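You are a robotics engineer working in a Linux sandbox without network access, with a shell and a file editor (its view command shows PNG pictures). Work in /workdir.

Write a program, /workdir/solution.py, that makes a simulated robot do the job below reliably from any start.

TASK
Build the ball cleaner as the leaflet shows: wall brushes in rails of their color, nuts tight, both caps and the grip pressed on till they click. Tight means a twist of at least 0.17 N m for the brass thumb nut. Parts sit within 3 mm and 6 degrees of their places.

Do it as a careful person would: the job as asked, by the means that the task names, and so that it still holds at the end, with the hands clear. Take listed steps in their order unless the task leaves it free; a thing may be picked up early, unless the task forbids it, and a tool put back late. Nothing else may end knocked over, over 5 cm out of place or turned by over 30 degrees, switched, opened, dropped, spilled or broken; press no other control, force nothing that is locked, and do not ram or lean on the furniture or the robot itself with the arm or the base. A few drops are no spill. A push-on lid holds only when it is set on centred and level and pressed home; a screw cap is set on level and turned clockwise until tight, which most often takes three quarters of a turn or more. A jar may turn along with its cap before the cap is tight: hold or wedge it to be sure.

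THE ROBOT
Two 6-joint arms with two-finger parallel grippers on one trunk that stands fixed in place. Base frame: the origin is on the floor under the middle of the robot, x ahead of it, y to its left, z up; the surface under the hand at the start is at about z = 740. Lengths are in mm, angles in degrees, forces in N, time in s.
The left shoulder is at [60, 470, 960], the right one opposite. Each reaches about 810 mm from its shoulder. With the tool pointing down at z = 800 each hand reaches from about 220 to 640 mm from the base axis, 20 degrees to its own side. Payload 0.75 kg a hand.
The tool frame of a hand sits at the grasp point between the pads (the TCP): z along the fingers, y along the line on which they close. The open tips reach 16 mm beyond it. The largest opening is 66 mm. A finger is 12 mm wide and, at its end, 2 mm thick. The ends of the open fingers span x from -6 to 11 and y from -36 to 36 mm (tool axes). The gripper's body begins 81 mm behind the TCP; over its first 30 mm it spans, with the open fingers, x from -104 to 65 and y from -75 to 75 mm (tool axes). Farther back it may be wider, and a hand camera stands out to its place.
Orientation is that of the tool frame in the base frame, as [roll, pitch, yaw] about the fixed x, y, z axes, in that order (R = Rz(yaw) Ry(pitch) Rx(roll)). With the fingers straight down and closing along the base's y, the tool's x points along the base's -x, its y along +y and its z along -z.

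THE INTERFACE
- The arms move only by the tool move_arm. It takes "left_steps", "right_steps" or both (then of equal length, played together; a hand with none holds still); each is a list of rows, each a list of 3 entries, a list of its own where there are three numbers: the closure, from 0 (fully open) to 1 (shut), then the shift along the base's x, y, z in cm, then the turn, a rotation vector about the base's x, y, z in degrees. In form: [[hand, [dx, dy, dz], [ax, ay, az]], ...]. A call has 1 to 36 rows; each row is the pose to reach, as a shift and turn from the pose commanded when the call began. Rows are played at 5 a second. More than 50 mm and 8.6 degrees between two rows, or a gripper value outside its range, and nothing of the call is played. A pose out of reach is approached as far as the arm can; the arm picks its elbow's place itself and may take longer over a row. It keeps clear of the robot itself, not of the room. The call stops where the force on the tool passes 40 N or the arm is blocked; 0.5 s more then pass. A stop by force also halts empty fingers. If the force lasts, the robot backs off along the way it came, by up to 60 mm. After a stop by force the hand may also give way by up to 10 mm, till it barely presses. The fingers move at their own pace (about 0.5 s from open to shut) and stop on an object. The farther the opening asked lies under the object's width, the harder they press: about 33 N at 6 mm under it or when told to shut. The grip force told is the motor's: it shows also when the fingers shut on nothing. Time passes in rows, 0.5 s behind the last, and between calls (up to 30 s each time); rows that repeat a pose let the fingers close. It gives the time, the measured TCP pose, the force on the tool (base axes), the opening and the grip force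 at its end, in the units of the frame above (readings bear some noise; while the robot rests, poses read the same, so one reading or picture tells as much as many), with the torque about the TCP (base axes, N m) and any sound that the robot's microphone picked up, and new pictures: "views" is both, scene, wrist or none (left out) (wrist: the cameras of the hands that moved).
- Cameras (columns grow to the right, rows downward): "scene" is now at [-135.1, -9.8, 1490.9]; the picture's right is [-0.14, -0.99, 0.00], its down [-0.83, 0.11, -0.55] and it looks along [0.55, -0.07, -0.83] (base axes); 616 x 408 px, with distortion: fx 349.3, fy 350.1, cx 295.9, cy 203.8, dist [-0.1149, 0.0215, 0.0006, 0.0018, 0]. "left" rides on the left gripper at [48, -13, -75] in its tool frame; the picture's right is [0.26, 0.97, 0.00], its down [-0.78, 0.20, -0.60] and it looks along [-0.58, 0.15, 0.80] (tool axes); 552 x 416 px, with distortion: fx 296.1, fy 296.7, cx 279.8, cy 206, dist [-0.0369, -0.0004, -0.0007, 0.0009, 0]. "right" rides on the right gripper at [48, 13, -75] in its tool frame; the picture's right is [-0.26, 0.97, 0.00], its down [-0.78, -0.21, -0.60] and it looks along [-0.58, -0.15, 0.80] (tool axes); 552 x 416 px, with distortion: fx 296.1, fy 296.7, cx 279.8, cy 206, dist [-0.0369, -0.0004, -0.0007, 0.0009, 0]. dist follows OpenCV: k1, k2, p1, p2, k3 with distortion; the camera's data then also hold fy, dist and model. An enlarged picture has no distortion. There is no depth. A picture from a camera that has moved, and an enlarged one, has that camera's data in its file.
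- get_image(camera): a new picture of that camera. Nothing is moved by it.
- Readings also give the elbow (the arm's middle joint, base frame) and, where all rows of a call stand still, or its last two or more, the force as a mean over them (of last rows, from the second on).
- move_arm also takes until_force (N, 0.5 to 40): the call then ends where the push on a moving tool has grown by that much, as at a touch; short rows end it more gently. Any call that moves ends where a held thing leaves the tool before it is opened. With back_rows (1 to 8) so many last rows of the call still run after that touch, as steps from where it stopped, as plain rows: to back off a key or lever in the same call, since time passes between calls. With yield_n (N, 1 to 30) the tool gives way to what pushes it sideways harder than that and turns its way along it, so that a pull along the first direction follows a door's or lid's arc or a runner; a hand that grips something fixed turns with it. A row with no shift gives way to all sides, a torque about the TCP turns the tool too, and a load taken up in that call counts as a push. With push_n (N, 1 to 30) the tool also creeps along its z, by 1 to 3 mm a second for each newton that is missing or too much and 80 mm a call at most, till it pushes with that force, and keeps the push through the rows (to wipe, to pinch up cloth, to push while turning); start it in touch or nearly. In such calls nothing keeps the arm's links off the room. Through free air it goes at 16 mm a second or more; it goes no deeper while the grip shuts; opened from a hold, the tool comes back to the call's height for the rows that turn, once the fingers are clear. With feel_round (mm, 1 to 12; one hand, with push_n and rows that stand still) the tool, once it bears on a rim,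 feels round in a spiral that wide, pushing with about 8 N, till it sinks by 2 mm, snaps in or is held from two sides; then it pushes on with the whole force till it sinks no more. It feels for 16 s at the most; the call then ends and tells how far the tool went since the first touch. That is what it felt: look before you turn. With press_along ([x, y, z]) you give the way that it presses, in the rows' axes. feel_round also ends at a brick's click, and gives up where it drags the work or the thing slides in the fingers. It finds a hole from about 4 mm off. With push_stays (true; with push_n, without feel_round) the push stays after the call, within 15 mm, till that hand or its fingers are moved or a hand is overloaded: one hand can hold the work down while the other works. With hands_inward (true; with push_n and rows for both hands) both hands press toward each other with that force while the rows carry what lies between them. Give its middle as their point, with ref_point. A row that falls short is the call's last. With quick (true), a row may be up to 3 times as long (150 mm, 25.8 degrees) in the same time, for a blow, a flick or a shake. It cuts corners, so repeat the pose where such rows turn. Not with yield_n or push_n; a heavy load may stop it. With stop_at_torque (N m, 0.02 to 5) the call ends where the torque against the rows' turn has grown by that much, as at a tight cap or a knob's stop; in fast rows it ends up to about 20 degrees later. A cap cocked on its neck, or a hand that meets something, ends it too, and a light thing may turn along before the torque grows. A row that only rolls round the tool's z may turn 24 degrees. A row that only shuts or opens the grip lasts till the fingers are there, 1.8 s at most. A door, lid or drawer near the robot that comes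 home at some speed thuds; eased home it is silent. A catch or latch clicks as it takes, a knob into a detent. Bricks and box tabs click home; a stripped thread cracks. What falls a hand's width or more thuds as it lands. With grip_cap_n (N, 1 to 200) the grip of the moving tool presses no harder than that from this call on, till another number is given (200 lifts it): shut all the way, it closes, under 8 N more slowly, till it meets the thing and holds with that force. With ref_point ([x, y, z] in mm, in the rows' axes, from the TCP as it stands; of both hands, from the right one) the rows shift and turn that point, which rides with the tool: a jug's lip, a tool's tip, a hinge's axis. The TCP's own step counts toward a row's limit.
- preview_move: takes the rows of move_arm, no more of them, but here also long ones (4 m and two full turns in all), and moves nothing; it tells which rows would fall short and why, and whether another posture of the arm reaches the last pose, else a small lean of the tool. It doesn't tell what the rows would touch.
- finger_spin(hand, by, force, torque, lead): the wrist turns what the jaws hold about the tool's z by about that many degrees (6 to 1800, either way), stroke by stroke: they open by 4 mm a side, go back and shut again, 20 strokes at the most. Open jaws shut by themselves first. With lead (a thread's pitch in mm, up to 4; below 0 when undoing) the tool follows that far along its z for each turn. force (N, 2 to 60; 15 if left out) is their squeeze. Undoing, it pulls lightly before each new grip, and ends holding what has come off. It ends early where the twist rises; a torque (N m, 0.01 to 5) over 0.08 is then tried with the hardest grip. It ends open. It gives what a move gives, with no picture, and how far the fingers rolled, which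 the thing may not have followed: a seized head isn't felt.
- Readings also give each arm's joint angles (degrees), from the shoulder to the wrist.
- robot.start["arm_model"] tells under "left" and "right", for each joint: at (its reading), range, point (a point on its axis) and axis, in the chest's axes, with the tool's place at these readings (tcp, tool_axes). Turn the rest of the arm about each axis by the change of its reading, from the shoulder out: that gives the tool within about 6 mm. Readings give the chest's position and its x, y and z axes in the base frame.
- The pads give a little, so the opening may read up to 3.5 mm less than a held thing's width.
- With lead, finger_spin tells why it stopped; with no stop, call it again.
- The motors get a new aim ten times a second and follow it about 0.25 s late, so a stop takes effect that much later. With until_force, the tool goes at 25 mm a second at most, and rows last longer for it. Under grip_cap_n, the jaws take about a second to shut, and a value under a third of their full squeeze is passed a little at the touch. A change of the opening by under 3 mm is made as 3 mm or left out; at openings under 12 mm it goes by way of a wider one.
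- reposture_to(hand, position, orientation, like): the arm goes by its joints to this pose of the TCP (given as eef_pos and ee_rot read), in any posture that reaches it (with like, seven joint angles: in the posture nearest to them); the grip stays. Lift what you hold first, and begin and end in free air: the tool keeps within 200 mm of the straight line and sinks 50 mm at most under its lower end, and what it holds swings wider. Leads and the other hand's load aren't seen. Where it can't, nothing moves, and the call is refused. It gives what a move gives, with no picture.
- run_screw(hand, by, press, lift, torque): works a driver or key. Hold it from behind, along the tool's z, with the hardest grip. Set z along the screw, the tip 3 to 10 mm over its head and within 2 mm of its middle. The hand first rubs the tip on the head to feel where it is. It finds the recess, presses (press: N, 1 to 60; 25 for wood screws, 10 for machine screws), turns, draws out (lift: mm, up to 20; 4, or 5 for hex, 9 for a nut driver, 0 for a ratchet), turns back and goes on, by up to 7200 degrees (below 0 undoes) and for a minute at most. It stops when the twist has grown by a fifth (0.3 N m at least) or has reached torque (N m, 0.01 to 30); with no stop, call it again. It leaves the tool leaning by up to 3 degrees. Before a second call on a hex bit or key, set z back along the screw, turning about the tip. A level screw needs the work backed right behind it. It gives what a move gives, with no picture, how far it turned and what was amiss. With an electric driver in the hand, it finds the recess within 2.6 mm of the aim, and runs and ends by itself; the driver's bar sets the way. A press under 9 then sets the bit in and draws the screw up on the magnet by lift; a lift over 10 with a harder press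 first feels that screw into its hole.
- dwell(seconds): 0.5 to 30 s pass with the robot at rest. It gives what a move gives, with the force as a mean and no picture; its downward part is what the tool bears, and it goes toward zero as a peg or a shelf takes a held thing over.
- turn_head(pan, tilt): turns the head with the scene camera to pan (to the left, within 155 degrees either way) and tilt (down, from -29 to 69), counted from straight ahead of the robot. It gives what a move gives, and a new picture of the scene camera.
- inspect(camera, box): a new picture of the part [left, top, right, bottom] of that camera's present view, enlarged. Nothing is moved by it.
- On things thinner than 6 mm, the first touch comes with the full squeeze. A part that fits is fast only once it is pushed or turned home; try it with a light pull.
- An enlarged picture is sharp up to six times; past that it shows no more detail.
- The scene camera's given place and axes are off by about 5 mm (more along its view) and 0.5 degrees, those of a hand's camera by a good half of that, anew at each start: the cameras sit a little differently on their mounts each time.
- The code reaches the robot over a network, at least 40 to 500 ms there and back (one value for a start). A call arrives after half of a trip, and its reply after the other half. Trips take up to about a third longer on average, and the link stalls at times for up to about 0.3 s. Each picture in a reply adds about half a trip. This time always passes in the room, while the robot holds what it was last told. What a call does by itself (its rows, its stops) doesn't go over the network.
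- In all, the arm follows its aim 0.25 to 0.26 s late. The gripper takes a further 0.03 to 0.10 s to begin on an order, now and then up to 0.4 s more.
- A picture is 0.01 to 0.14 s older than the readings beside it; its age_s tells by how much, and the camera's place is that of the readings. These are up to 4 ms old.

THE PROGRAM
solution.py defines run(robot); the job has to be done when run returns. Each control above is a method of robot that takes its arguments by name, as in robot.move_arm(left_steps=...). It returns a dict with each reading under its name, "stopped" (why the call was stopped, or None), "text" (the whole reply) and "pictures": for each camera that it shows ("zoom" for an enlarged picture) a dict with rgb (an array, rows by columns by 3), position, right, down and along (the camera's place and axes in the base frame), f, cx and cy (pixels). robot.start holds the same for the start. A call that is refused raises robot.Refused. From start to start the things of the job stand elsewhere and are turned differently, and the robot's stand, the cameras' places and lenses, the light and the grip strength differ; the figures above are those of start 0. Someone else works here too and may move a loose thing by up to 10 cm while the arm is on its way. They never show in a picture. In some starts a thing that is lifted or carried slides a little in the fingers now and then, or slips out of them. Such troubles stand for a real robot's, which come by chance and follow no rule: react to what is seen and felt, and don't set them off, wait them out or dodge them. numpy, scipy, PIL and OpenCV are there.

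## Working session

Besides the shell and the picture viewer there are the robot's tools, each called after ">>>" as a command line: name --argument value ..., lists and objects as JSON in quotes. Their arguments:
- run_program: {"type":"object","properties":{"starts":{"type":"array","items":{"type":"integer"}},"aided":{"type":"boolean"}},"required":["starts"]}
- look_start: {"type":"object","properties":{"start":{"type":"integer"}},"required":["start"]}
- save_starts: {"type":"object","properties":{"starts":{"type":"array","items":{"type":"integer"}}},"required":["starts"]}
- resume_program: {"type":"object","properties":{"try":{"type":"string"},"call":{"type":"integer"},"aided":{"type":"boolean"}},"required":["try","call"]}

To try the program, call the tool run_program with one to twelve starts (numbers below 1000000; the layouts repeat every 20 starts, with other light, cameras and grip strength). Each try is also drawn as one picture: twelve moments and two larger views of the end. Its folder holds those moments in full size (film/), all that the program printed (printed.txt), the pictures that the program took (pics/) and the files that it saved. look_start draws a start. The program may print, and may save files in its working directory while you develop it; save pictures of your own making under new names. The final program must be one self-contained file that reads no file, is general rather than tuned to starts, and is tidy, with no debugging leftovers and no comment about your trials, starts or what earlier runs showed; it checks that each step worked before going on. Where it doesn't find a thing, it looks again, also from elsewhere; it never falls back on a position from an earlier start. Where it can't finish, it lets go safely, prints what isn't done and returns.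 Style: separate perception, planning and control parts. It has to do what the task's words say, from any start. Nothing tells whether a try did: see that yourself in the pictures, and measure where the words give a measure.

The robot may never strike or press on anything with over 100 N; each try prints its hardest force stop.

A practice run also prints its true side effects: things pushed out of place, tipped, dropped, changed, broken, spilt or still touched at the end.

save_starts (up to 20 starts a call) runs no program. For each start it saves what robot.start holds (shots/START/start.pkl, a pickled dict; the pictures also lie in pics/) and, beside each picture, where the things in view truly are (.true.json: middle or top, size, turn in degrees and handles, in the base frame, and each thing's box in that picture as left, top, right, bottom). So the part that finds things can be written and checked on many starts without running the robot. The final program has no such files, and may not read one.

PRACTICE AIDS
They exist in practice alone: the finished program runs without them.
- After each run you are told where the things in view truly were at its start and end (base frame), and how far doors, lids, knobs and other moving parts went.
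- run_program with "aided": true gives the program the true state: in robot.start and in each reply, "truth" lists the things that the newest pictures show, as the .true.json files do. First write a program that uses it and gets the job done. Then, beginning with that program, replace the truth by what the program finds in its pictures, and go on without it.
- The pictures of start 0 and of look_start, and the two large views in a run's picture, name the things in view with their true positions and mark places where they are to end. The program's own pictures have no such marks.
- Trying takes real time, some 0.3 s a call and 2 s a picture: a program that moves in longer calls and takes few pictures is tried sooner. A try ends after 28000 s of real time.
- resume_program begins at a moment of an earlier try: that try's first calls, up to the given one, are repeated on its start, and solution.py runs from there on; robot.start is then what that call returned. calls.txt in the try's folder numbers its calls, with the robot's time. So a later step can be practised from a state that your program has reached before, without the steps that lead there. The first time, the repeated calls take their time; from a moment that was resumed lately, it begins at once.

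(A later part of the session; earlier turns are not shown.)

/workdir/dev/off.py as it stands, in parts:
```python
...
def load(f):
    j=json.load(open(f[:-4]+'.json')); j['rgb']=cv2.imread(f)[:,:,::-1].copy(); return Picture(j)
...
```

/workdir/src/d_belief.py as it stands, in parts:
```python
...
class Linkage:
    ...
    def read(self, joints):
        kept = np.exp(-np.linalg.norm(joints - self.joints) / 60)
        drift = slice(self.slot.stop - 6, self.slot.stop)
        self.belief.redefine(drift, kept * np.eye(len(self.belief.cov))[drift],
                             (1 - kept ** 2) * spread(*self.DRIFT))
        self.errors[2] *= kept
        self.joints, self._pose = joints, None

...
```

```bash
cd /workdir; cat > dev/k8.py <<'E'
exec(open('dev/off.py').read())
A=[a for a in pickle.load(open('/tmp/A.pkl','rb')) if a['kind']=='move' and a['run'].startswith('runs/011_start4') and a['side']=='right' and 83<=a['n']<=135]
d0=np.median([a['aims'][-1]-a['q'] for a in A],0)
f=lambda v:' '.join('%5.2f'%x for x in v)
for a in A: print(a['n'],len(a['aims'])-1,'| daim',f(a['aims'][-1]-a['aims'][0]),'| dq',f(a['q']-a['q0']),'| d',f(a['aims'][-1]-a['q']-d0),'| F',a['F'].round(0), a['Tq'])
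E
python3 dev/k8.py
```

```text
84 3 | daim  0.13  2.90  0.16  1.02 -0.65  0.10 | dq  0.32  1.11  0.69  0.82 -0.98  0.44 | d  0.34 -0.08  0.65 -0.01  0.03  0.43 | F [ 0. -1.  1.] [0.03 0.02 0.09]
85 2 | daim -0.73  0.28 -1.10 -0.46  0.54 -0.85 | dq -0.18  0.21 -0.28 -0.42  0.66 -0.38 | d -0.22 -0.01 -0.18 -0.04 -0.09 -0.04 | F [-4. -7. -1.] [ 0.08  0.08 -0.06]
88 2 | daim  0.30  0.32  0.96  0.65 -1.46  0.64 | dq -0.03  0.21  0.32  0.52 -1.61  0.09 | d  0.12  0.10  0.46  0.09  0.06  0.52 | F [2. 1. 1.] [-0.1   0.07  0.02]
89 2 | daim  0.29  0.10 -0.30 -0.50  0.73 -0.25 | dq  0.01  0.10  0.03 -0.21  0.55  0.02 | d  0.39  0.11  0.12 -0.19  0.24  0.25 | F [-1. -4. -1.] [ 0.08  0.1  -0.09]
90 2 | daim  0.05 -0.73  0.01  0.18 -0.45  0.00 | dq  0.12  0.04 -0.07  0.04 -0.11 -0.00 | d  0.32 -0.67  0.20 -0.05 -0.10  0.26 | F [ 1.  0. -2.] [-0.05  0.11 -0.02]
91 3 | daim -0.56  1.33  0.78 -0.00 -1.05  0.02 | dq  0.01  0.29  0.13 -0.04 -0.51 -0.00 | d -0.25  0.37  0.85 -0.02 -0.64  0.27 | F [-1. -2.  6.] [-0.04  0.    0.07]
92 3 | daim -0.00 -2.39 -1.36  0.01  1.90 -0.03 | dq -0.10 -0.19 -0.51  0.05  1.23  0.06 | d -0.15 -1.83  0.01 -0.06  0.03  0.19 | F [-0.  0. -6.] [ 0.03  0.01 -0.07]
93 2 | daim  0.28 -0.45  0.79 -0.01 -0.45 -0.27 | dq  0.01 -0.59 -0.02 -0.00 -0.20  0.01 | d  0.13 -1.69  0.82 -0.07 -0.22 -0.08 | F [ 4.  8. -3.] [-0.06  0.06  0.01]
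96 2 | daim -0.48  2.49 -1.26  0.61  1.10 -0.54 | dq -0.10  0.40  0.12  0.30  0.37 -0.21 | d -0.25  0.40 -0.57  0.24  0.51 -0.42 | F [-2. -5. -0.] [ 0.05  0.06 -0.08]
97 2 | daim -0.08  0.64 -0.73  0.12  0.39 -0.32 | dq -0.22  1.00 -1.01  0.35  0.90 -0.70 | d -0.12  0.04 -0.29  0.01  0.00 -0.04 | F [-4. -8. -2.] [ 0.08 -0.01 -0.11]
98 2 | daim  0.69 -1.81  0.97 -0.54 -0.88  0.91 | dq  0.25 -0.16  0.09 -0.29 -0.50  0.73 | d  0.33 -1.61  0.60 -0.24 -0.38  0.14 | F [ 4.  8. -3.] [-0.06  0.23 -0.09]
99 3 | daim -0.66  1.88  0.71  0.35 -1.13 -0.88 | dq -0.12  0.06  0.37  0.34 -0.70 -0.29 | d -0.22  0.21  0.94 -0.23 -0.80 -0.44 | F [-0.  1.  7.] [-0.12  0.02 -0.29]
100 3 | daim  0.28 -2.41 -1.42 -0.30  1.98 -0.02 | dq  0.01 -0.63 -0.11 -0.22  1.08 -0.14 | d  0.05 -1.57 -0.36 -0.31  0.10 -0.32 | F [ 0.  0. -6.] [ 0.1   0.07 -0.1 ]
103 2 | daim -0.35  2.00 -0.33  0.17 -0.29 -0.26 | dq -0.05  0.47 -0.28 -0.15 -0.19 -0.41 | d -0.25 -0.03 -0.41  0.01 -0.01 -0.17 | F [-4. -8. -1.] [-0.08  0.17 -0.09]
104 2 | daim  0.25  0.10  0.31  0.19  0.46  0.74 | dq -0.04  0.02 -0.03  0.10  0.17  0.13 | d  0.05  0.06 -0.07  0.10  0.28  0.44 | F [-2. -3. -0.] [0.09 0.07 0.08]
105 2 | daim -0.00  0.07 -0.00  0.07 -0.33  0.09 | dq  0.03  0.12 -0.11 -0.04  0.10  0.25 | d  0.02  0.00  0.03  0.20 -0.16  0.28 | F [-4. -8. -0.] [ 0.08 -0.08  0.05]
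106 3 | daim  0.01  0.55  0.79  0.10 -1.15 -0.69 | dq  0.04  0.36 -0.03  0.25 -0.57 -0.08 | d -0.02  0.19  0.85  0.05 -0.74 -0.32 | F [-1. -1.  6.] [-0.62 -0.12 -0.15]
107 3 | daim -0.28 -2.35 -1.39 -0.30  1.90 -0.01 | dq -0.05 -0.64 -0.46 -0.14  1.16 -0.21 | d -0.25 -1.52 -0.08 -0.11 -0.00 -0.13 | F [ 1.  3. -5.] [ 0.07  0.07 -0.12]
108 2 | daim  0.27 -0.10  0.93  0.16 -0.38  0.66 | dq -0.01 -0.21  0.33  0.19 -0.45  0.19 | d  0.03 -1.41  0.52 -0.15  0.07  0.34 | F [ 3.  5. -3.] [0.06 0.04 0.1 ]
111 2 | daim -0.66  2.51 -1.52  0.77  1.35 -1.47 | dq -0.40  0.82 -0.45  0.59  1.21 -1.05 | d -0.23  0.27 -0.55  0.03  0.21 -0.08 | F [-4. -8. -1.] [ 0.02  0.02 -0.02]
112 2 | daim  0.30  0.22 -0.40 -0.41 -0.52  0.65 | dq  0.01  0.65 -0.95 -0.25  0.07  0.21 | d  0.06 -0.15 -0.01 -0.13 -0.38  0.36 | F [-2. -6. -1.] [-0.06  0.12  0.06]
113 2 | daim  0.01 -1.87  1.24  0.44 -0.35 -0.64 | dq -0.01 -0.31  0.43  0.14 -0.50 -0.29 | d  0.08 -1.71  0.81  0.17 -0.23  0.01 | F [ 4.  9. -2.] [-0.13  0.04 -0.04]
114 3 | daim  0.28  1.94  0.61 -0.14 -0.83  0.71 | dq  0.06  0.10  0.35 -0.07 -0.88  0.32 | d  0.30  0.12  1.07  0.11 -0.18  0.40 | F [1. 2. 6.] [-0.53 -0.23  0.03]
115 3 | daim  0.08 -2.47 -1.31  0.14  1.93 -0.44 | dq  0.17 -0.74 -0.13  0.07  1.73 -0.03 | d  0.21 -1.60 -0.11  0.18  0.03 -0.01 | F [ 0.  0. -5.] [0.04 0.   0.01]
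116 2 | daim -0.67  1.57 -0.32 -0.16 -0.29  0.26 | dq -0.12 -0.03 -0.09 -0.01 -0.34  0.07 | d -0.34 -0.00 -0.34  0.03  0.07  0.19 | F [-3. -5. -1.] [-0.05  0.12 -0.01]
119 2 | daim -0.14  0.89 -0.56  0.67  0.78 -0.57 | dq -0.27  0.78 -0.50  0.59  0.57 -0.34 | d -0.21  0.10 -0.40  0.11  0.28 -0.04 | F [-4. -7. -2.] [ 0.02  0.02 -0.11]
120 2 | daim  0.69  0.10 -0.05 -0.38 -0.43 -0.04 | dq  0.19  0.14 -0.06 -0.14 -0.12  0.03 | d  0.29  0.06 -0.40 -0.13 -0.03 -0.11 | F [-3. -7. -0.] [-0.06  0.14  0.  ]
121 3 | daim -0.61  0.59  1.14  0.31 -1.07 -0.08 | dq -0.01  0.40 -0.04 -0.04 -0.67 -0.05 | d -0.31  0.25  0.78  0.22 -0.42 -0.14 | F [-1. -0.  5.] [-0.38 -0.14 -0.07]
122 3 | daim  0.00  0.25  0.20 -0.00 -0.45 -0.01 | dq  0.01 -0.00  0.02 -0.05 -0.11  0.02 | d -0.32  0.50  0.97  0.26 -0.77 -0.17 | F [ 0.  2. 12.] [-0.51 -0.04 -0.11]
123 3 | daim -0.11 -2.62 -1.52 -0.01  2.29 -0.08 | dq -0.13 -0.47 -0.37  0.06  1.48 -0.13 | d -0.30 -1.65 -0.18  0.19  0.04 -0.11 | F [-1.  1. -6.] [ 0.08 -0.01 -0.04]
126 2 | daim -0.29  1.82 -0.09  0.61  0.27 -0.62 | dq -0.40  0.05 -0.12  0.65  0.23 -0.48 | d -0.19  0.12 -0.15  0.16  0.08 -0.25 | F [-3. -5. -0.] [-0.1   0.04 -0.06]
127 2 | daim  0.66  0.33  0.64 -0.35 -0.16 -0.14 | dq  0.24  0.30  0.10 -0.14 -0.21 -0.15 | d  0.23  0.15  0.39 -0.05  0.13 -0.24 | F [1. 1. 1.] [ 0.    0.15 -0.12]
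128 2 | daim -0.70 -0.73 -0.63  0.31  0.15  0.26 | dq -0.20 -0.01  0.05  0.39 -0.00 -0.03 | d -0.26 -0.56 -0.30 -0.12  0.28  0.05 | F [-1. -1. -2.] [ 0.06  0.02 -0.03]
129 3 | daim  0.63  1.33  1.04 -0.59 -1.18 -0.02 | dq  0.02  0.35  0.03 -0.61 -0.63 -0.03 | d  0.35  0.42  0.71 -0.10 -0.28  0.07 | F [ 0. -1.  9.] [-0.25  0.04 -0.07]
130 3 | daim  0.06 -2.22 -1.66  0.30  2.04  0.36 | dq  0.15 -0.15 -0.79  0.02  1.68  0.28 | d  0.26 -1.66 -0.16  0.18  0.09  0.15 | F [ 0. -0. -6.] [0.08 0.01 0.1 ]
131 2 | daim -0.55 -0.32  0.75  0.29 -0.48 -0.65 | dq -0.02 -0.35  0.00  0.45 -0.30 -0.36 | d -0.27 -1.63  0.59  0.03 -0.09 -0.14 | F [ 3.  7. -4.] [-0.07  0.06 -0.01]
134 2 | daim -0.24  2.42 -1.37  0.24  0.94 -0.19 | dq -0.46  0.68 -0.40  0.34  0.72 -0.53 | d -0.05  0.12 -0.38 -0.07  0.14  0.20 | F [-3. -8. -1.] [ 0.07  0.03 -0.06]
135 2 | daim  0.77  0.30 -0.31 -0.41 -0.43  0.88 | dq  0.20  0.52 -0.59 -0.17  0.12  0.36 | d  0.52 -0.11 -0.10 -0.31 -0.41  0.72 | F [-2. -8. -1.] [-0.04  0.18  0.05]
```

```bash
cd /workdir && ls && wc -l src/*.py dev/*.py && cat build.sh && ls runs
```

```text
__pycache__
build.sh
dev
pics
runs
shots
solution.py
src
start0
tool_layouts.py
   292 src/a_geometry.py
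   119 src/b_parts.py
   244 src/c_vision.py
   226 src/d_belief.py
   225 src/e_scene.py
   239 src/ea_plan.py
   177 src/f_control.py
   231 src/g_skills.py
   119 src/h_job.py
    88 dev/base.py
    22 dev/c1.py
    19 dev/c2.py
   104 dev/common.py
    14 dev/crop.py
    27 dev/d1.py
    37 dev/d2.py
     9 dev/d3.py
    51 dev/d4.py
     5 dev/d5.py
    15 dev/d6.py
    49 dev/dims.py
    16 dev/e1.py
    21 dev/e2.py
    17 dev/e3.py
    26 dev/e4.py
     8 dev/fing.py
    61 dev/harness.py
    33 dev/k1.py
    22 dev/k2.py
    15 dev/k3.py
    20 dev/k4.py
    30 dev/k5.py
     8 dev/k6.py
    14 dev/k7.py
     5 dev/k8.py
     9 dev/m1.py
    31 dev/m2.py
    43 dev/m3.py
     8 dev/m4.py
    11 dev/m5.py
    18 dev/m6.py
    27 dev/m7.py
     6 dev/m8.py
    25 dev/m9.py
    14 dev/mont.py
    18 dev/off.py
    26 dev/p1.py
    14 dev/plot.py
    23 dev/s1.py
    24 dev/s2.py
    22 dev/s3.py
    21 dev/s4.py
    22 dev/s5.py
    24 dev/s6.py
    18 dev/util.py
    12 dev/x1.py
    46 dev/x2.py
    42 dev/x3.py
    12 dev/x4.py
    30 dev/x5.py
    27 dev/x6.py
  3181 total
#!/bin/bash
# build.sh [dev script]: concatenates the sources into solution.py
cd /workdir
if [ -n "$1" ]; then cat src/*.py dev/harness.py dev/common.py "$@" > solution.py; else cat src/*.py > solution.py; fi
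python3 -m py_compile solution.py
002_start0
003_start0
004_start0
005_start0
006_start0
006_start1
007_start0
007_start1
007_start2
007_start3
007_start4
007_start5
007_start6
007_start7
008_start0
008_start2
009_start0
009_start2
010_start0
010_start1
010_start2
010_start3
010_start4
010_start5
010_start6
010_start7
011_start0
011_start1
011_start2
011_start3
011_start4
011_start5
012_start0
013_start4
```

```bash
cd /workdir && cat src/a_geometry.py src/b_parts.py
```

```text
"""Builds the ball cleaner from its leaflet with two soft arms and three cameras.

Lengths are in mm, angles in degrees, and poses are 4 x 4 matrices in the base frame.
"""
from collections import namedtuple

import cv2
import numpy as np
from scipy.linalg import block_diag
from scipy.spatial import ConvexHull
from scipy.spatial.transform import Rotation

# =============================================================================
# Geometry: poses and solid shapes
# =============================================================================


def turn(vector):
    """Rotation matrix of a rotation vector."""
    return cv2.Rodrigues(np.radians(np.asarray(vector, float)))[0]


def turn_vector(rotation):
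    return Rotation.from_matrix(rotation).as_rotvec(degrees=True)


def pose(position=(0, 0, 0), rotation=None):
    matrix = np.eye(4)
    matrix[:3, 3] = position
    if rotation is not None:
        matrix[:3, :3] = rotation
    return matrix


def upright(x=0.0, y=0.0, z=0.0, yaw=0.0):
    return pose((x, y, z), turn((0, 0, yaw)))


def inverse(matrix):
    return pose(-matrix[:3, :3].T @ matrix[:3, 3], matrix[:3, :3].T)


def apply(matrix, points):
    return np.asarray(points, float) @ matrix[:3, :3].T + matrix[:3, 3]


def twist_pose(twist):
    """Pose of six numbers: a shift and a rotation vector."""
    return pose(twist[:3], turn(twist[3:]))


def pose_twist(matrix):
    return np.r_[matrix[:3, 3], turn_vector(matrix[:3, :3])]


def adjoint(matrix):
    """Takes a small twist of the frame `matrix` to the frame that it is given in."""
    rotation = matrix[:3, :3]
    result = np.kron(np.eye(2), rotation)
    result[:3, 3:] = np.radians(np.cross(matrix[:3, 3], rotation.T).T)
    return result


def spread(*sigmas):
    """Covariance of independent errors."""
    return np.diag(np.square(np.array(sigmas, float)))


def yaw_of(matrix):
    return np.degrees(np.arctan2(matrix[1, 0] - matrix[0, 1], matrix[0, 0] + matrix[1, 1]))


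def tilt_of(matrix):
    return np.degrees(np.arccos(np.clip(matrix[2, 2], -1, 1)))


def wrap(angle, period=360.0):
    return (angle + period / 2) % period - period / 2


def polar(radius, angle):
    return radius * np.cos(np.radians(angle)), radius * np.sin(np.radians(angle))


def along(start, end, step):
    """Evenly spaced points inside a line, with its direction at each."""
    start, end = np.asarray(start, float), np.asarray(end, float)
    length = np.linalg.norm(end - start)
    count = max(1, round(length / step))
    points = start + np.outer((np.arange(count) + 0.5) / count, end - start)
    return points, np.tile((end - start) / length, (count, 1))


UP = np.array([0.0, 0.0, 1.0])


class Round:
    """An upright cylinder or cone; without a colour it is a hole."""

    def __init__(self, radius, low, high, colour=None, at=(0, 0), top_radius=None, edges=True):
        self.radii = (radius, radius if top_radius is None else top_radius)
        self.low, self.high, self.colour, self.edges = low, high, colour, edges
        self.at = np.array(at, float)
        self.bounds = (np.r_[self.at - max(self.radii), low], np.r_[self.at + max(self.radii), high])

    def radius_at(self, z):
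        return np.interp(z, (self.low, self.high), self.radii)

    def holds(self, x, y, z):
        near = np.hypot(x - self.at[0], y - self.at[1]) <= self.radius_at(z)
        return near & (z >= self.low) & (z <= self.high)

    def corners(self, step):
        """Points on its edges, each with the normals of the two faces that meet there."""
        for z, radius in zip((self.low, self.high), self.radii):
            count = max(12, round(2 * np.pi * radius / step))
            out = np.c_[(*polar(1, np.arange(count) * 360 / count), np.zeros(count))]
            yield np.r_[self.at, z] + radius * out, out, np.tile(UP, (count, 1))

    def flanks(self, step):
        """Points on its axis with their radii, from which its outline is found."""
        points = along((*self.at, self.low), (*self.at, self.high), step)[0]
        return np.c_[points, self.radius_at(points[:, 2])]


class Prism:
    """An upright prism on a convex outline; without a colour it is a hole."""

    def __init__(self, outline, low, high, colour=None, edges=True):
        outline = np.array(outline, float)
        self.outline = outline[ConvexHull(outline).vertices]
        self.low, self.high, self.colour, self.edges = low, high, colour, edges
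        sides = np.roll(self.outline, -1, axis=0) - self.outline
        self.normals = np.c_[sides[:, 1], -sides[:, 0], np.zeros(len(sides))]
        self.normals /= np.linalg.norm(self.normals, axis=1, keepdims=True)
        self.bounds = (np.r_[outline.min(0), low], np.r_[outline.max(0), high])

    def holds(self, x, y, z):
        within = True
        for corner, normal in zip(self.outline, self.normals):
            within = within & ((x - corner[0]) * normal[0] + (y - corner[1]) * normal[1] <= 0)
        return within & (z >= self.low) & (z <= self.high)

    def corners(self, step):
        for i, (corner, normal) in enumerate(zip(self.outline, self.normals)):
            following = self.outline[(i + 1) % len(self.outline)]
            lines = [((*corner, z), (*following, z), UP) for z in (self.low, self.high)]
            if normal @ self.normals[i - 1] < 0.6:
                lines.append(((*corner, self.low), (*corner, self.high), self.normals[i - 1]))
            for start, end, other in lines:
                points = along(start, end, step)[0]
                yield points, np.tile(normal, (len(points), 1)), np.tile(other, (len(points), 1))

    def flanks(self, step):
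        return np.zeros((0, 4))


def block(xs, ys, zs, colour=None, yaw=0.0, edges=True):
    outline = np.array([(x, y) for x in xs for y in ys], float) @ turn((0, 0, yaw))[:2, :2].T
    return Prism(outline, *zs, colour, edges)


def rounded(circles, low, high, colour):
    """A prism drawn tight round some circles, each given as (x, y, radius)."""
    angles = np.arange(0, 360, 15)
    outline = np.vstack([np.c_[polar(radius, angles)] + (x, y) for x, y, radius in circles])
    return Prism(outline, low, high, colour)


class Model:
    """A part made of shapes, added or cut away in their order, with points on its edges."""

    def __init__(self, shapes, step=2.5, cell=0.5):
        self.shapes, self.cell = shapes, cell
        solids = [shape for shape in shapes if shape.colour]
        self.low = np.min([shape.bounds[0] for shape in solids], axis=0)
        self.high = np.max([shape.bounds[1] for shape in solids], axis=0)
        self.step, self._cells = step, None
        drawn = [shape for shape in shapes if shape.edges]
        found = [corner for shape in drawn for corner in shape.corners(step)]
        points, first, second = (np.vstack(column) for column in zip(*found))
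        filled = sum(self.holds(points + 0.2 * (a * first + b * second)).astype(int)
                     for a in (-1, 1) for b in (-1, 1))
        real = filled % 2 == 1
        self.points, self.tangents = points[real], np.cross(first, second)[real]
        self.flanks = np.vstack([np.zeros((0, 4))] + [s.flanks(step) for s in drawn if s.colour])

    def shape_at(self, points):
        """Index of the shape that fills each point, or -1."""
        index = np.full(len(points), -1)
        for i, shape in enumerate(self.shapes):
            index[shape.holds(*points.T)] = i if shape.colour else -1
        return index

    def holds(self, points):
        return self.shape_at(points) >= 0

    @property
    def cells(self):
        """The part as a grid of shape numbers (0 is empty), to trace lines of sight through."""
        if self._cells is None:
            axes = [np.arange(a + self.cell / 2, b, self.cell) for a, b in zip(self.low, self.high)]
            self._cells = np.zeros([len(axis) for axis in axes], np.uint8)
            for i, shape in enumerate(self.shapes):
                box = tuple(slice(*np.searchsorted(axis, ends))
                            for axis, ends in zip(axes, zip(*shape.bounds)))
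                within = shape.holds(*np.ix_(*(axis[span] for axis, span in zip(axes, box))))
                self._cells[box][within] = i + 1 if shape.colour else 0
        return self._cells

    def edges(self, eye):
        """Edge points with their directions and a spot in the free air beside each.

        They take in the outlines of round sides as seen from `eye`.
        """
        centres, radii = self.flanks[:, :3], self.flanks[:, 3]
        toward = eye[:2] - centres[:, :2]
        bearing = np.degrees(np.arctan2(toward[:, 1], toward[:, 0]))
        half = np.degrees(np.arccos(np.minimum(radii / np.linalg.norm(toward, axis=1), 1)))
        found = [(self.points, self.tangents, self.points)]
        for side in (-1, 1):
            out = np.c_[(*polar(1, bearing + side * half), np.zeros(len(radii)))]
            rim = centres + out * radii[:, None]
            real = ~self.holds(rim + 0.3 * out) & self.holds(rim - 0.3 * out)
            found.append((rim[real], np.tile(UP, (real.sum(), 1)), (rim + self.cell * out)[real]))
        return [np.vstack(column) for column in zip(*found)]

    def trace(self, starts, ends):
        """Shape numbers met along straight lines, one row for each line."""
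        span = ends - starts
        span[np.abs(span) < 1e-9] = 1e-9
        a, b = (self.low - starts) / span, (self.high - starts) / span
        enter = np.maximum(np.minimum(a, b).max(1), 0)
        leave = np.minimum(np.maximum(a, b).min(1), 1)
        crossing = enter < leave
        if not crossing.any():
            return np.zeros((len(starts), 1), np.uint8)
        first = (starts + enter[:, None] * span - self.low)[crossing] / self.cell
        inside = ((leave - enter)[:, None] * span)[crossing] / self.cell
        count = int(np.linalg.norm(inside, axis=1).max() / 1.5) + 1
        shares = (np.arange(count, dtype=np.float32) + 0.5) / count
        index = tuple(np.clip((first[:, k, None] + inside[:, k, None] * shares).astype(int), 0, size - 1)
                      for k, size in enumerate(self.cells.shape))
        met = np.zeros((len(starts), count), np.uint8)
        met[crossing] = self.cells[index]
        return met

    def surface(self, eye, count):
        """Some points on the faces that are seen from `eye`, with their colours."""
        filled = np.argwhere(self.cells[::2, ::2, ::2])
        inner = self.low + (2 * filled[np.random.default_rng(0).integers(len(filled), size=count)] + 0.5) * self.cell
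        toward = (eye - inner) / np.linalg.norm(eye - inner, axis=1, keepdims=True)
        shares = np.arange(0, np.linalg.norm(self.high - self.low), 1.0)
        lines = inner[:, None] + toward[:, None] * shares[::-1, None]
        index = ((lines - self.low) / self.cell).astype(int)
        inside = np.all((lines >= self.low) & (index < self.cells.shape), axis=2)
        met = np.zeros(inside.shape, np.uint8)
        met[inside] = self.cells[tuple(index[inside].T)]
        first = np.arange(count), np.argmax(met > 0, axis=1)
        return lines[first], [self.shapes[number - 1].colour for number in met[first]]

    def hides(self, points, eye):
        toward = eye - points
        starts = points + 3 * self.cell * toward / np.linalg.norm(toward, axis=1, keepdims=True)
        return np.count_nonzero(self.trace(starts, np.tile(eye, (len(points), 1))), axis=1) > 1


class Wedge:
    """A convex lump of the robot: it hides what lies behind it and has a few sharp edges."""

    def __init__(self, vertices, lines=()):
        self.vertices = np.array(vertices, float)
        self.planes = ConvexHull(self.vertices).equations
        sampled = [along(start, end, 1.5) for start, end in lines]
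        self.points = np.vstack([np.zeros((0, 3))] + [points for points, _ in sampled])
        self.tangents = np.vstack([np.zeros((0, 3))] + [tangents for _, tangents in sampled])

    def edges(self, eye):
        return self.points, self.tangents, self.points

    def meets(self, points, margin):
        return np.any(np.all(points @ self.planes[:, :3].T + self.planes[:, 3] < margin, axis=1))

    def hides(self, points, eye):
        height = points @ self.planes[:, :3].T + self.planes[:, 3]
        rate = (eye - points) @ self.planes[:, :3].T
        crossing = -height / np.where(np.abs(rate) < 1e-9, 1e-9, rate)
        enter = np.where(rate < 0, crossing, 0).max(1)
        leave = np.where(rate >= 0, crossing, 1).min(1)
        return np.maximum(enter, 0) < leave


# =============================================================================
# The kit: shapes of the parts, their seats in the leaflet, and the robot's hand
# =============================================================================

STUDS = [polar(88, angle) for angle in (0, 110, -110)]
RAILS = {45: "blue", -45: "red", -135: "blue", 135: "red"}
PORT = (-46, 0)
CRANK_PIN = (0, -62.5)
FLOOR, RAIL_TOP, RIM, POST_TOP, STUD_TOP = 16, 64, 78, 53, 103


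# Each colour beside the table's: its tint, how far that may be off, and its least and most brightness.
Colour = namedtuple("Colour", "tint slack dark bright")
COLOURS = {
    "wood": Colour((1.17, 1.03, 0.81), 0.13, 0.55, 1.2), "cream": Colour((1.05, 1.02, 0.94), 0.09, 1.0, 1.5),
    "black": Colour((1.03, 1.0, 0.97), 0.35, 0.0, 0.4), "grey": Colour((1.05, 1.0, 0.95), 0.18, 0.15, 0.9),
    "steel": Colour((1.04, 1.0, 0.96), 0.17, 0.45, 0.85), "brass": Colour((1.5, 1.12, 0.37), 0.22, 0.3, 0.8),
    "yellow": Colour((1.43, 1.17, 0.4), 0.3, 0.1, 0.6), "orange": Colour((1.73, 0.92, 0.35), 0.25, 0.25, 0.8),
    "red": Colour((1.9, 0.62, 0.48), 0.33, 0.08, 0.7), "blue": Colour((0.52, 0.88, 1.6), 0.42, 0.08, 0.75),
    "teal": Colour((0.47, 1.28, 1.25), 0.27, 0.2, 0.85), "green": Colour((0.66, 1.45, 0.89), 0.18, 0.3, 0.65),
    "dark green": Colour((0.74, 1.31, 0.95), 0.3, 0.05, 0.5),
}


def tub_shapes():
    shapes = [rounded([(x, y, 19.5) for x in (-75.5, 75.5) for y in (-75.5, 75.5)], 0, 8, "dark green"),
              Round(74.5, 8, 72.5, "dark green"), Round(79, 72.5, RIM, "dark green"), Round(70, FLOOR, RIM),
              Round(4, FLOOR, POST_TOP, "steel")]
    for at in STUDS:
        shapes += [Round(11, 8, RIM, "dark green", at), Round(3, RIM, STUD_TOP - 1, "steel", at)]
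    heights = (FLOOR, RAIL_TOP)
    for angle, colour in RAILS.items():
        shapes += [block((56.5, 69.5), (-24.5, 24.5), heights, colour, angle),
                   block((59.75, 66.25), (-20.25, 20.25), heights, None, angle),
                   block((55, 60), (-16, 16), heights, None, angle)]
    return shapes


def ears(colour):
    return [shape for at in STUDS for shape in (Round(11, 0, 5, colour, at), Round(3.9, 0, 5, None, at))]


def wall_brush(colour, bristles):
    return [block((-3, 3), (-20, 20), (0, 60), colour),
            block((-13, -3), (-12, 12), (4, 48), bristles, edges=False)]


def rotor_shapes():
    paddles = [block((0, 44), (-1.75, 1.75), (1, 28), "orange", angle) for angle in (60, 180, -60)]
    return paddles + [Round(10.5, 0, 30, "orange"), Round(6, 30, 69, "steel"),
                      block((-4.25, 4.25), (-4.25, 4.25), (69, 79.5), "steel"), Round(3, 79.5, 87.5, "steel")]


# `period` is the turn after which a thing looks the same again: 0 for a round one.
Kind = namedtuple("Kind", "model period")
KINDS = {
    "board": Kind(Model([block((-140, 140), (-160, 160), (0, 9), "wood")], 6, 1.5), 180),
    "tub": Kind(Model(tub_shapes(), 3, 1), 360),
    "floor brush": Kind(Model([Round(47, 0, 2.5, "black"), Round(45, 2.5, 13, "yellow", edges=False),
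                               Round(11.5, 2.5, 24, "black"), Round(4.4, 0, 24)]), 0),
    "red wall brush": Kind(Model(wall_brush("red", "black")), 360),
    "blue wall brush": Kind(Model(wall_brush("blue", "grey")), 360),
    "rotor": Kind(Model(rotor_shapes()), 360),
    "seal ring": Kind(Model([Round(79.5, 0, 5, "black"), Round(70.3, 0, 5)] + ears("black"), 3), 360),
    "lid": Kind(Model([Round(79, 0, 5, "cream"), Round(10.2, 0, 5), Round(25, 5, 17, "cream", PORT),
                       Round(22, 0, 17, None, PORT)] + ears("cream"), 3), 360),
    "nut": Kind(Model([Round(6.75, 0, 7, "brass"), Round(12.4, 7, 17, "brass")], 2), 0),
    "port cap": Kind(Model([Round(29, 0, 11.5, "green"), Round(27, 11.5, 13, "green", edges=False)]), 0),
    "bushing": Kind(Model([Round(9.5, 0, 6.5, "teal"), Round(14.9, 6.5, 19, "teal"), Round(6.4, 0, 19)], 2), 0),
    "crank": Kind(Model([rounded([(0, 0, 12), (*CRANK_PIN, 9)], 0, 10, "steel"),
                         block((-4.6, 4.6), (-4.6, 4.6), (0, 10)), Round(4, 10, 34, "steel", CRANK_PIN)], 2), 360),
    "shaft cap": Kind(Model([Round(10.3, 0, 12.5, "black"), Round(5, 12.5, 15.5, "black", edges=False)], 2), 0),
    "grip": Kind(Model([Round(10.8, 0, 31, "red"), Round(12.4, 31, 37, "red"),
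                        Round(6, 37, 40, "red", edges=False)], 2), 0),
}
KIT = ["board", "board", "tub", "lid", "seal ring", "floor brush", "rotor", *["red wall brush", "blue wall brush"] * 2,
       "port cap", "crank", "grip", "bushing", "nut", "nut", "nut", "shaft cap"]
ON_PEGS = {"seal ring": 12, "lid": 12}


def finger(side):
    """The blade and the root of one finger, from the middle of its pad."""
    def mirrored(points):
        return [(x, side * y, z) for x, y, z in points]

    blade = [(x, y, 17.7) for x in (-2.2, 8.8) for y in (0, 3)]
    blade += [(x, y, -41.3) for x, y in ((21.3, 0), (-21.7, 3), (21.3, 26), (-21.7, 26))]
    lines = (((7.9, 0.3, 16.7), (-1.5, 0.3, 16.7)), ((7.9, 1.5, 16.7), (16.9, 16.9, -24.3)),
             ((-1.5, 0, 16.7), (-15.6, 3.8, -24.3)))
    root = [(x, y, z) for y in (3, 36)
            for x, z in ((19, -35), (27, -41), (32, -54), (32, -79), (-28, -79), (-20, -39))]
    return Wedge(mirrored(blade), [mirrored(line) for line in lines]), Wedge(mirrored(root))


FINGERS = {side: finger(side) for side in (-1, 1)}


def fingers(width):
    return [(lump, pose((0, side * width / 2, 0))) for side in (-1, 1) for lump in FINGERS[side]]


def box(xs, ys, zs):
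    return Wedge([(x, y, z) for x in xs for y in ys for z in zs])


PALM = [box((-104, 65), (-40, 40), (-81, -150)), box((-35, 35), (-75, 75), (-75, -125)),
        box((-40, 40), (-40, 40), (-125, -235)), box((35, 70), (-35, 35), (-62, -90))]
TRUNK = box((-300, 142), (-650, 650), (870, 902))
DOWN = pose(rotation=np.diag([-1.0, 1.0, -1.0]))
PINCH = np.array([3.0, 0.0, 11.0])
TIP = 6.7
OPEN = 66.0


def hand_pose(spot, yaw=0.0, lean=0.0):
    """The tool's pose with the fingers' pinch at a spot; it leans toward its camera."""
    return upright(*spot, yaw) @ pose(rotation=turn((0, -lean, 0))) @ DOWN @ pose(-PINCH)
```

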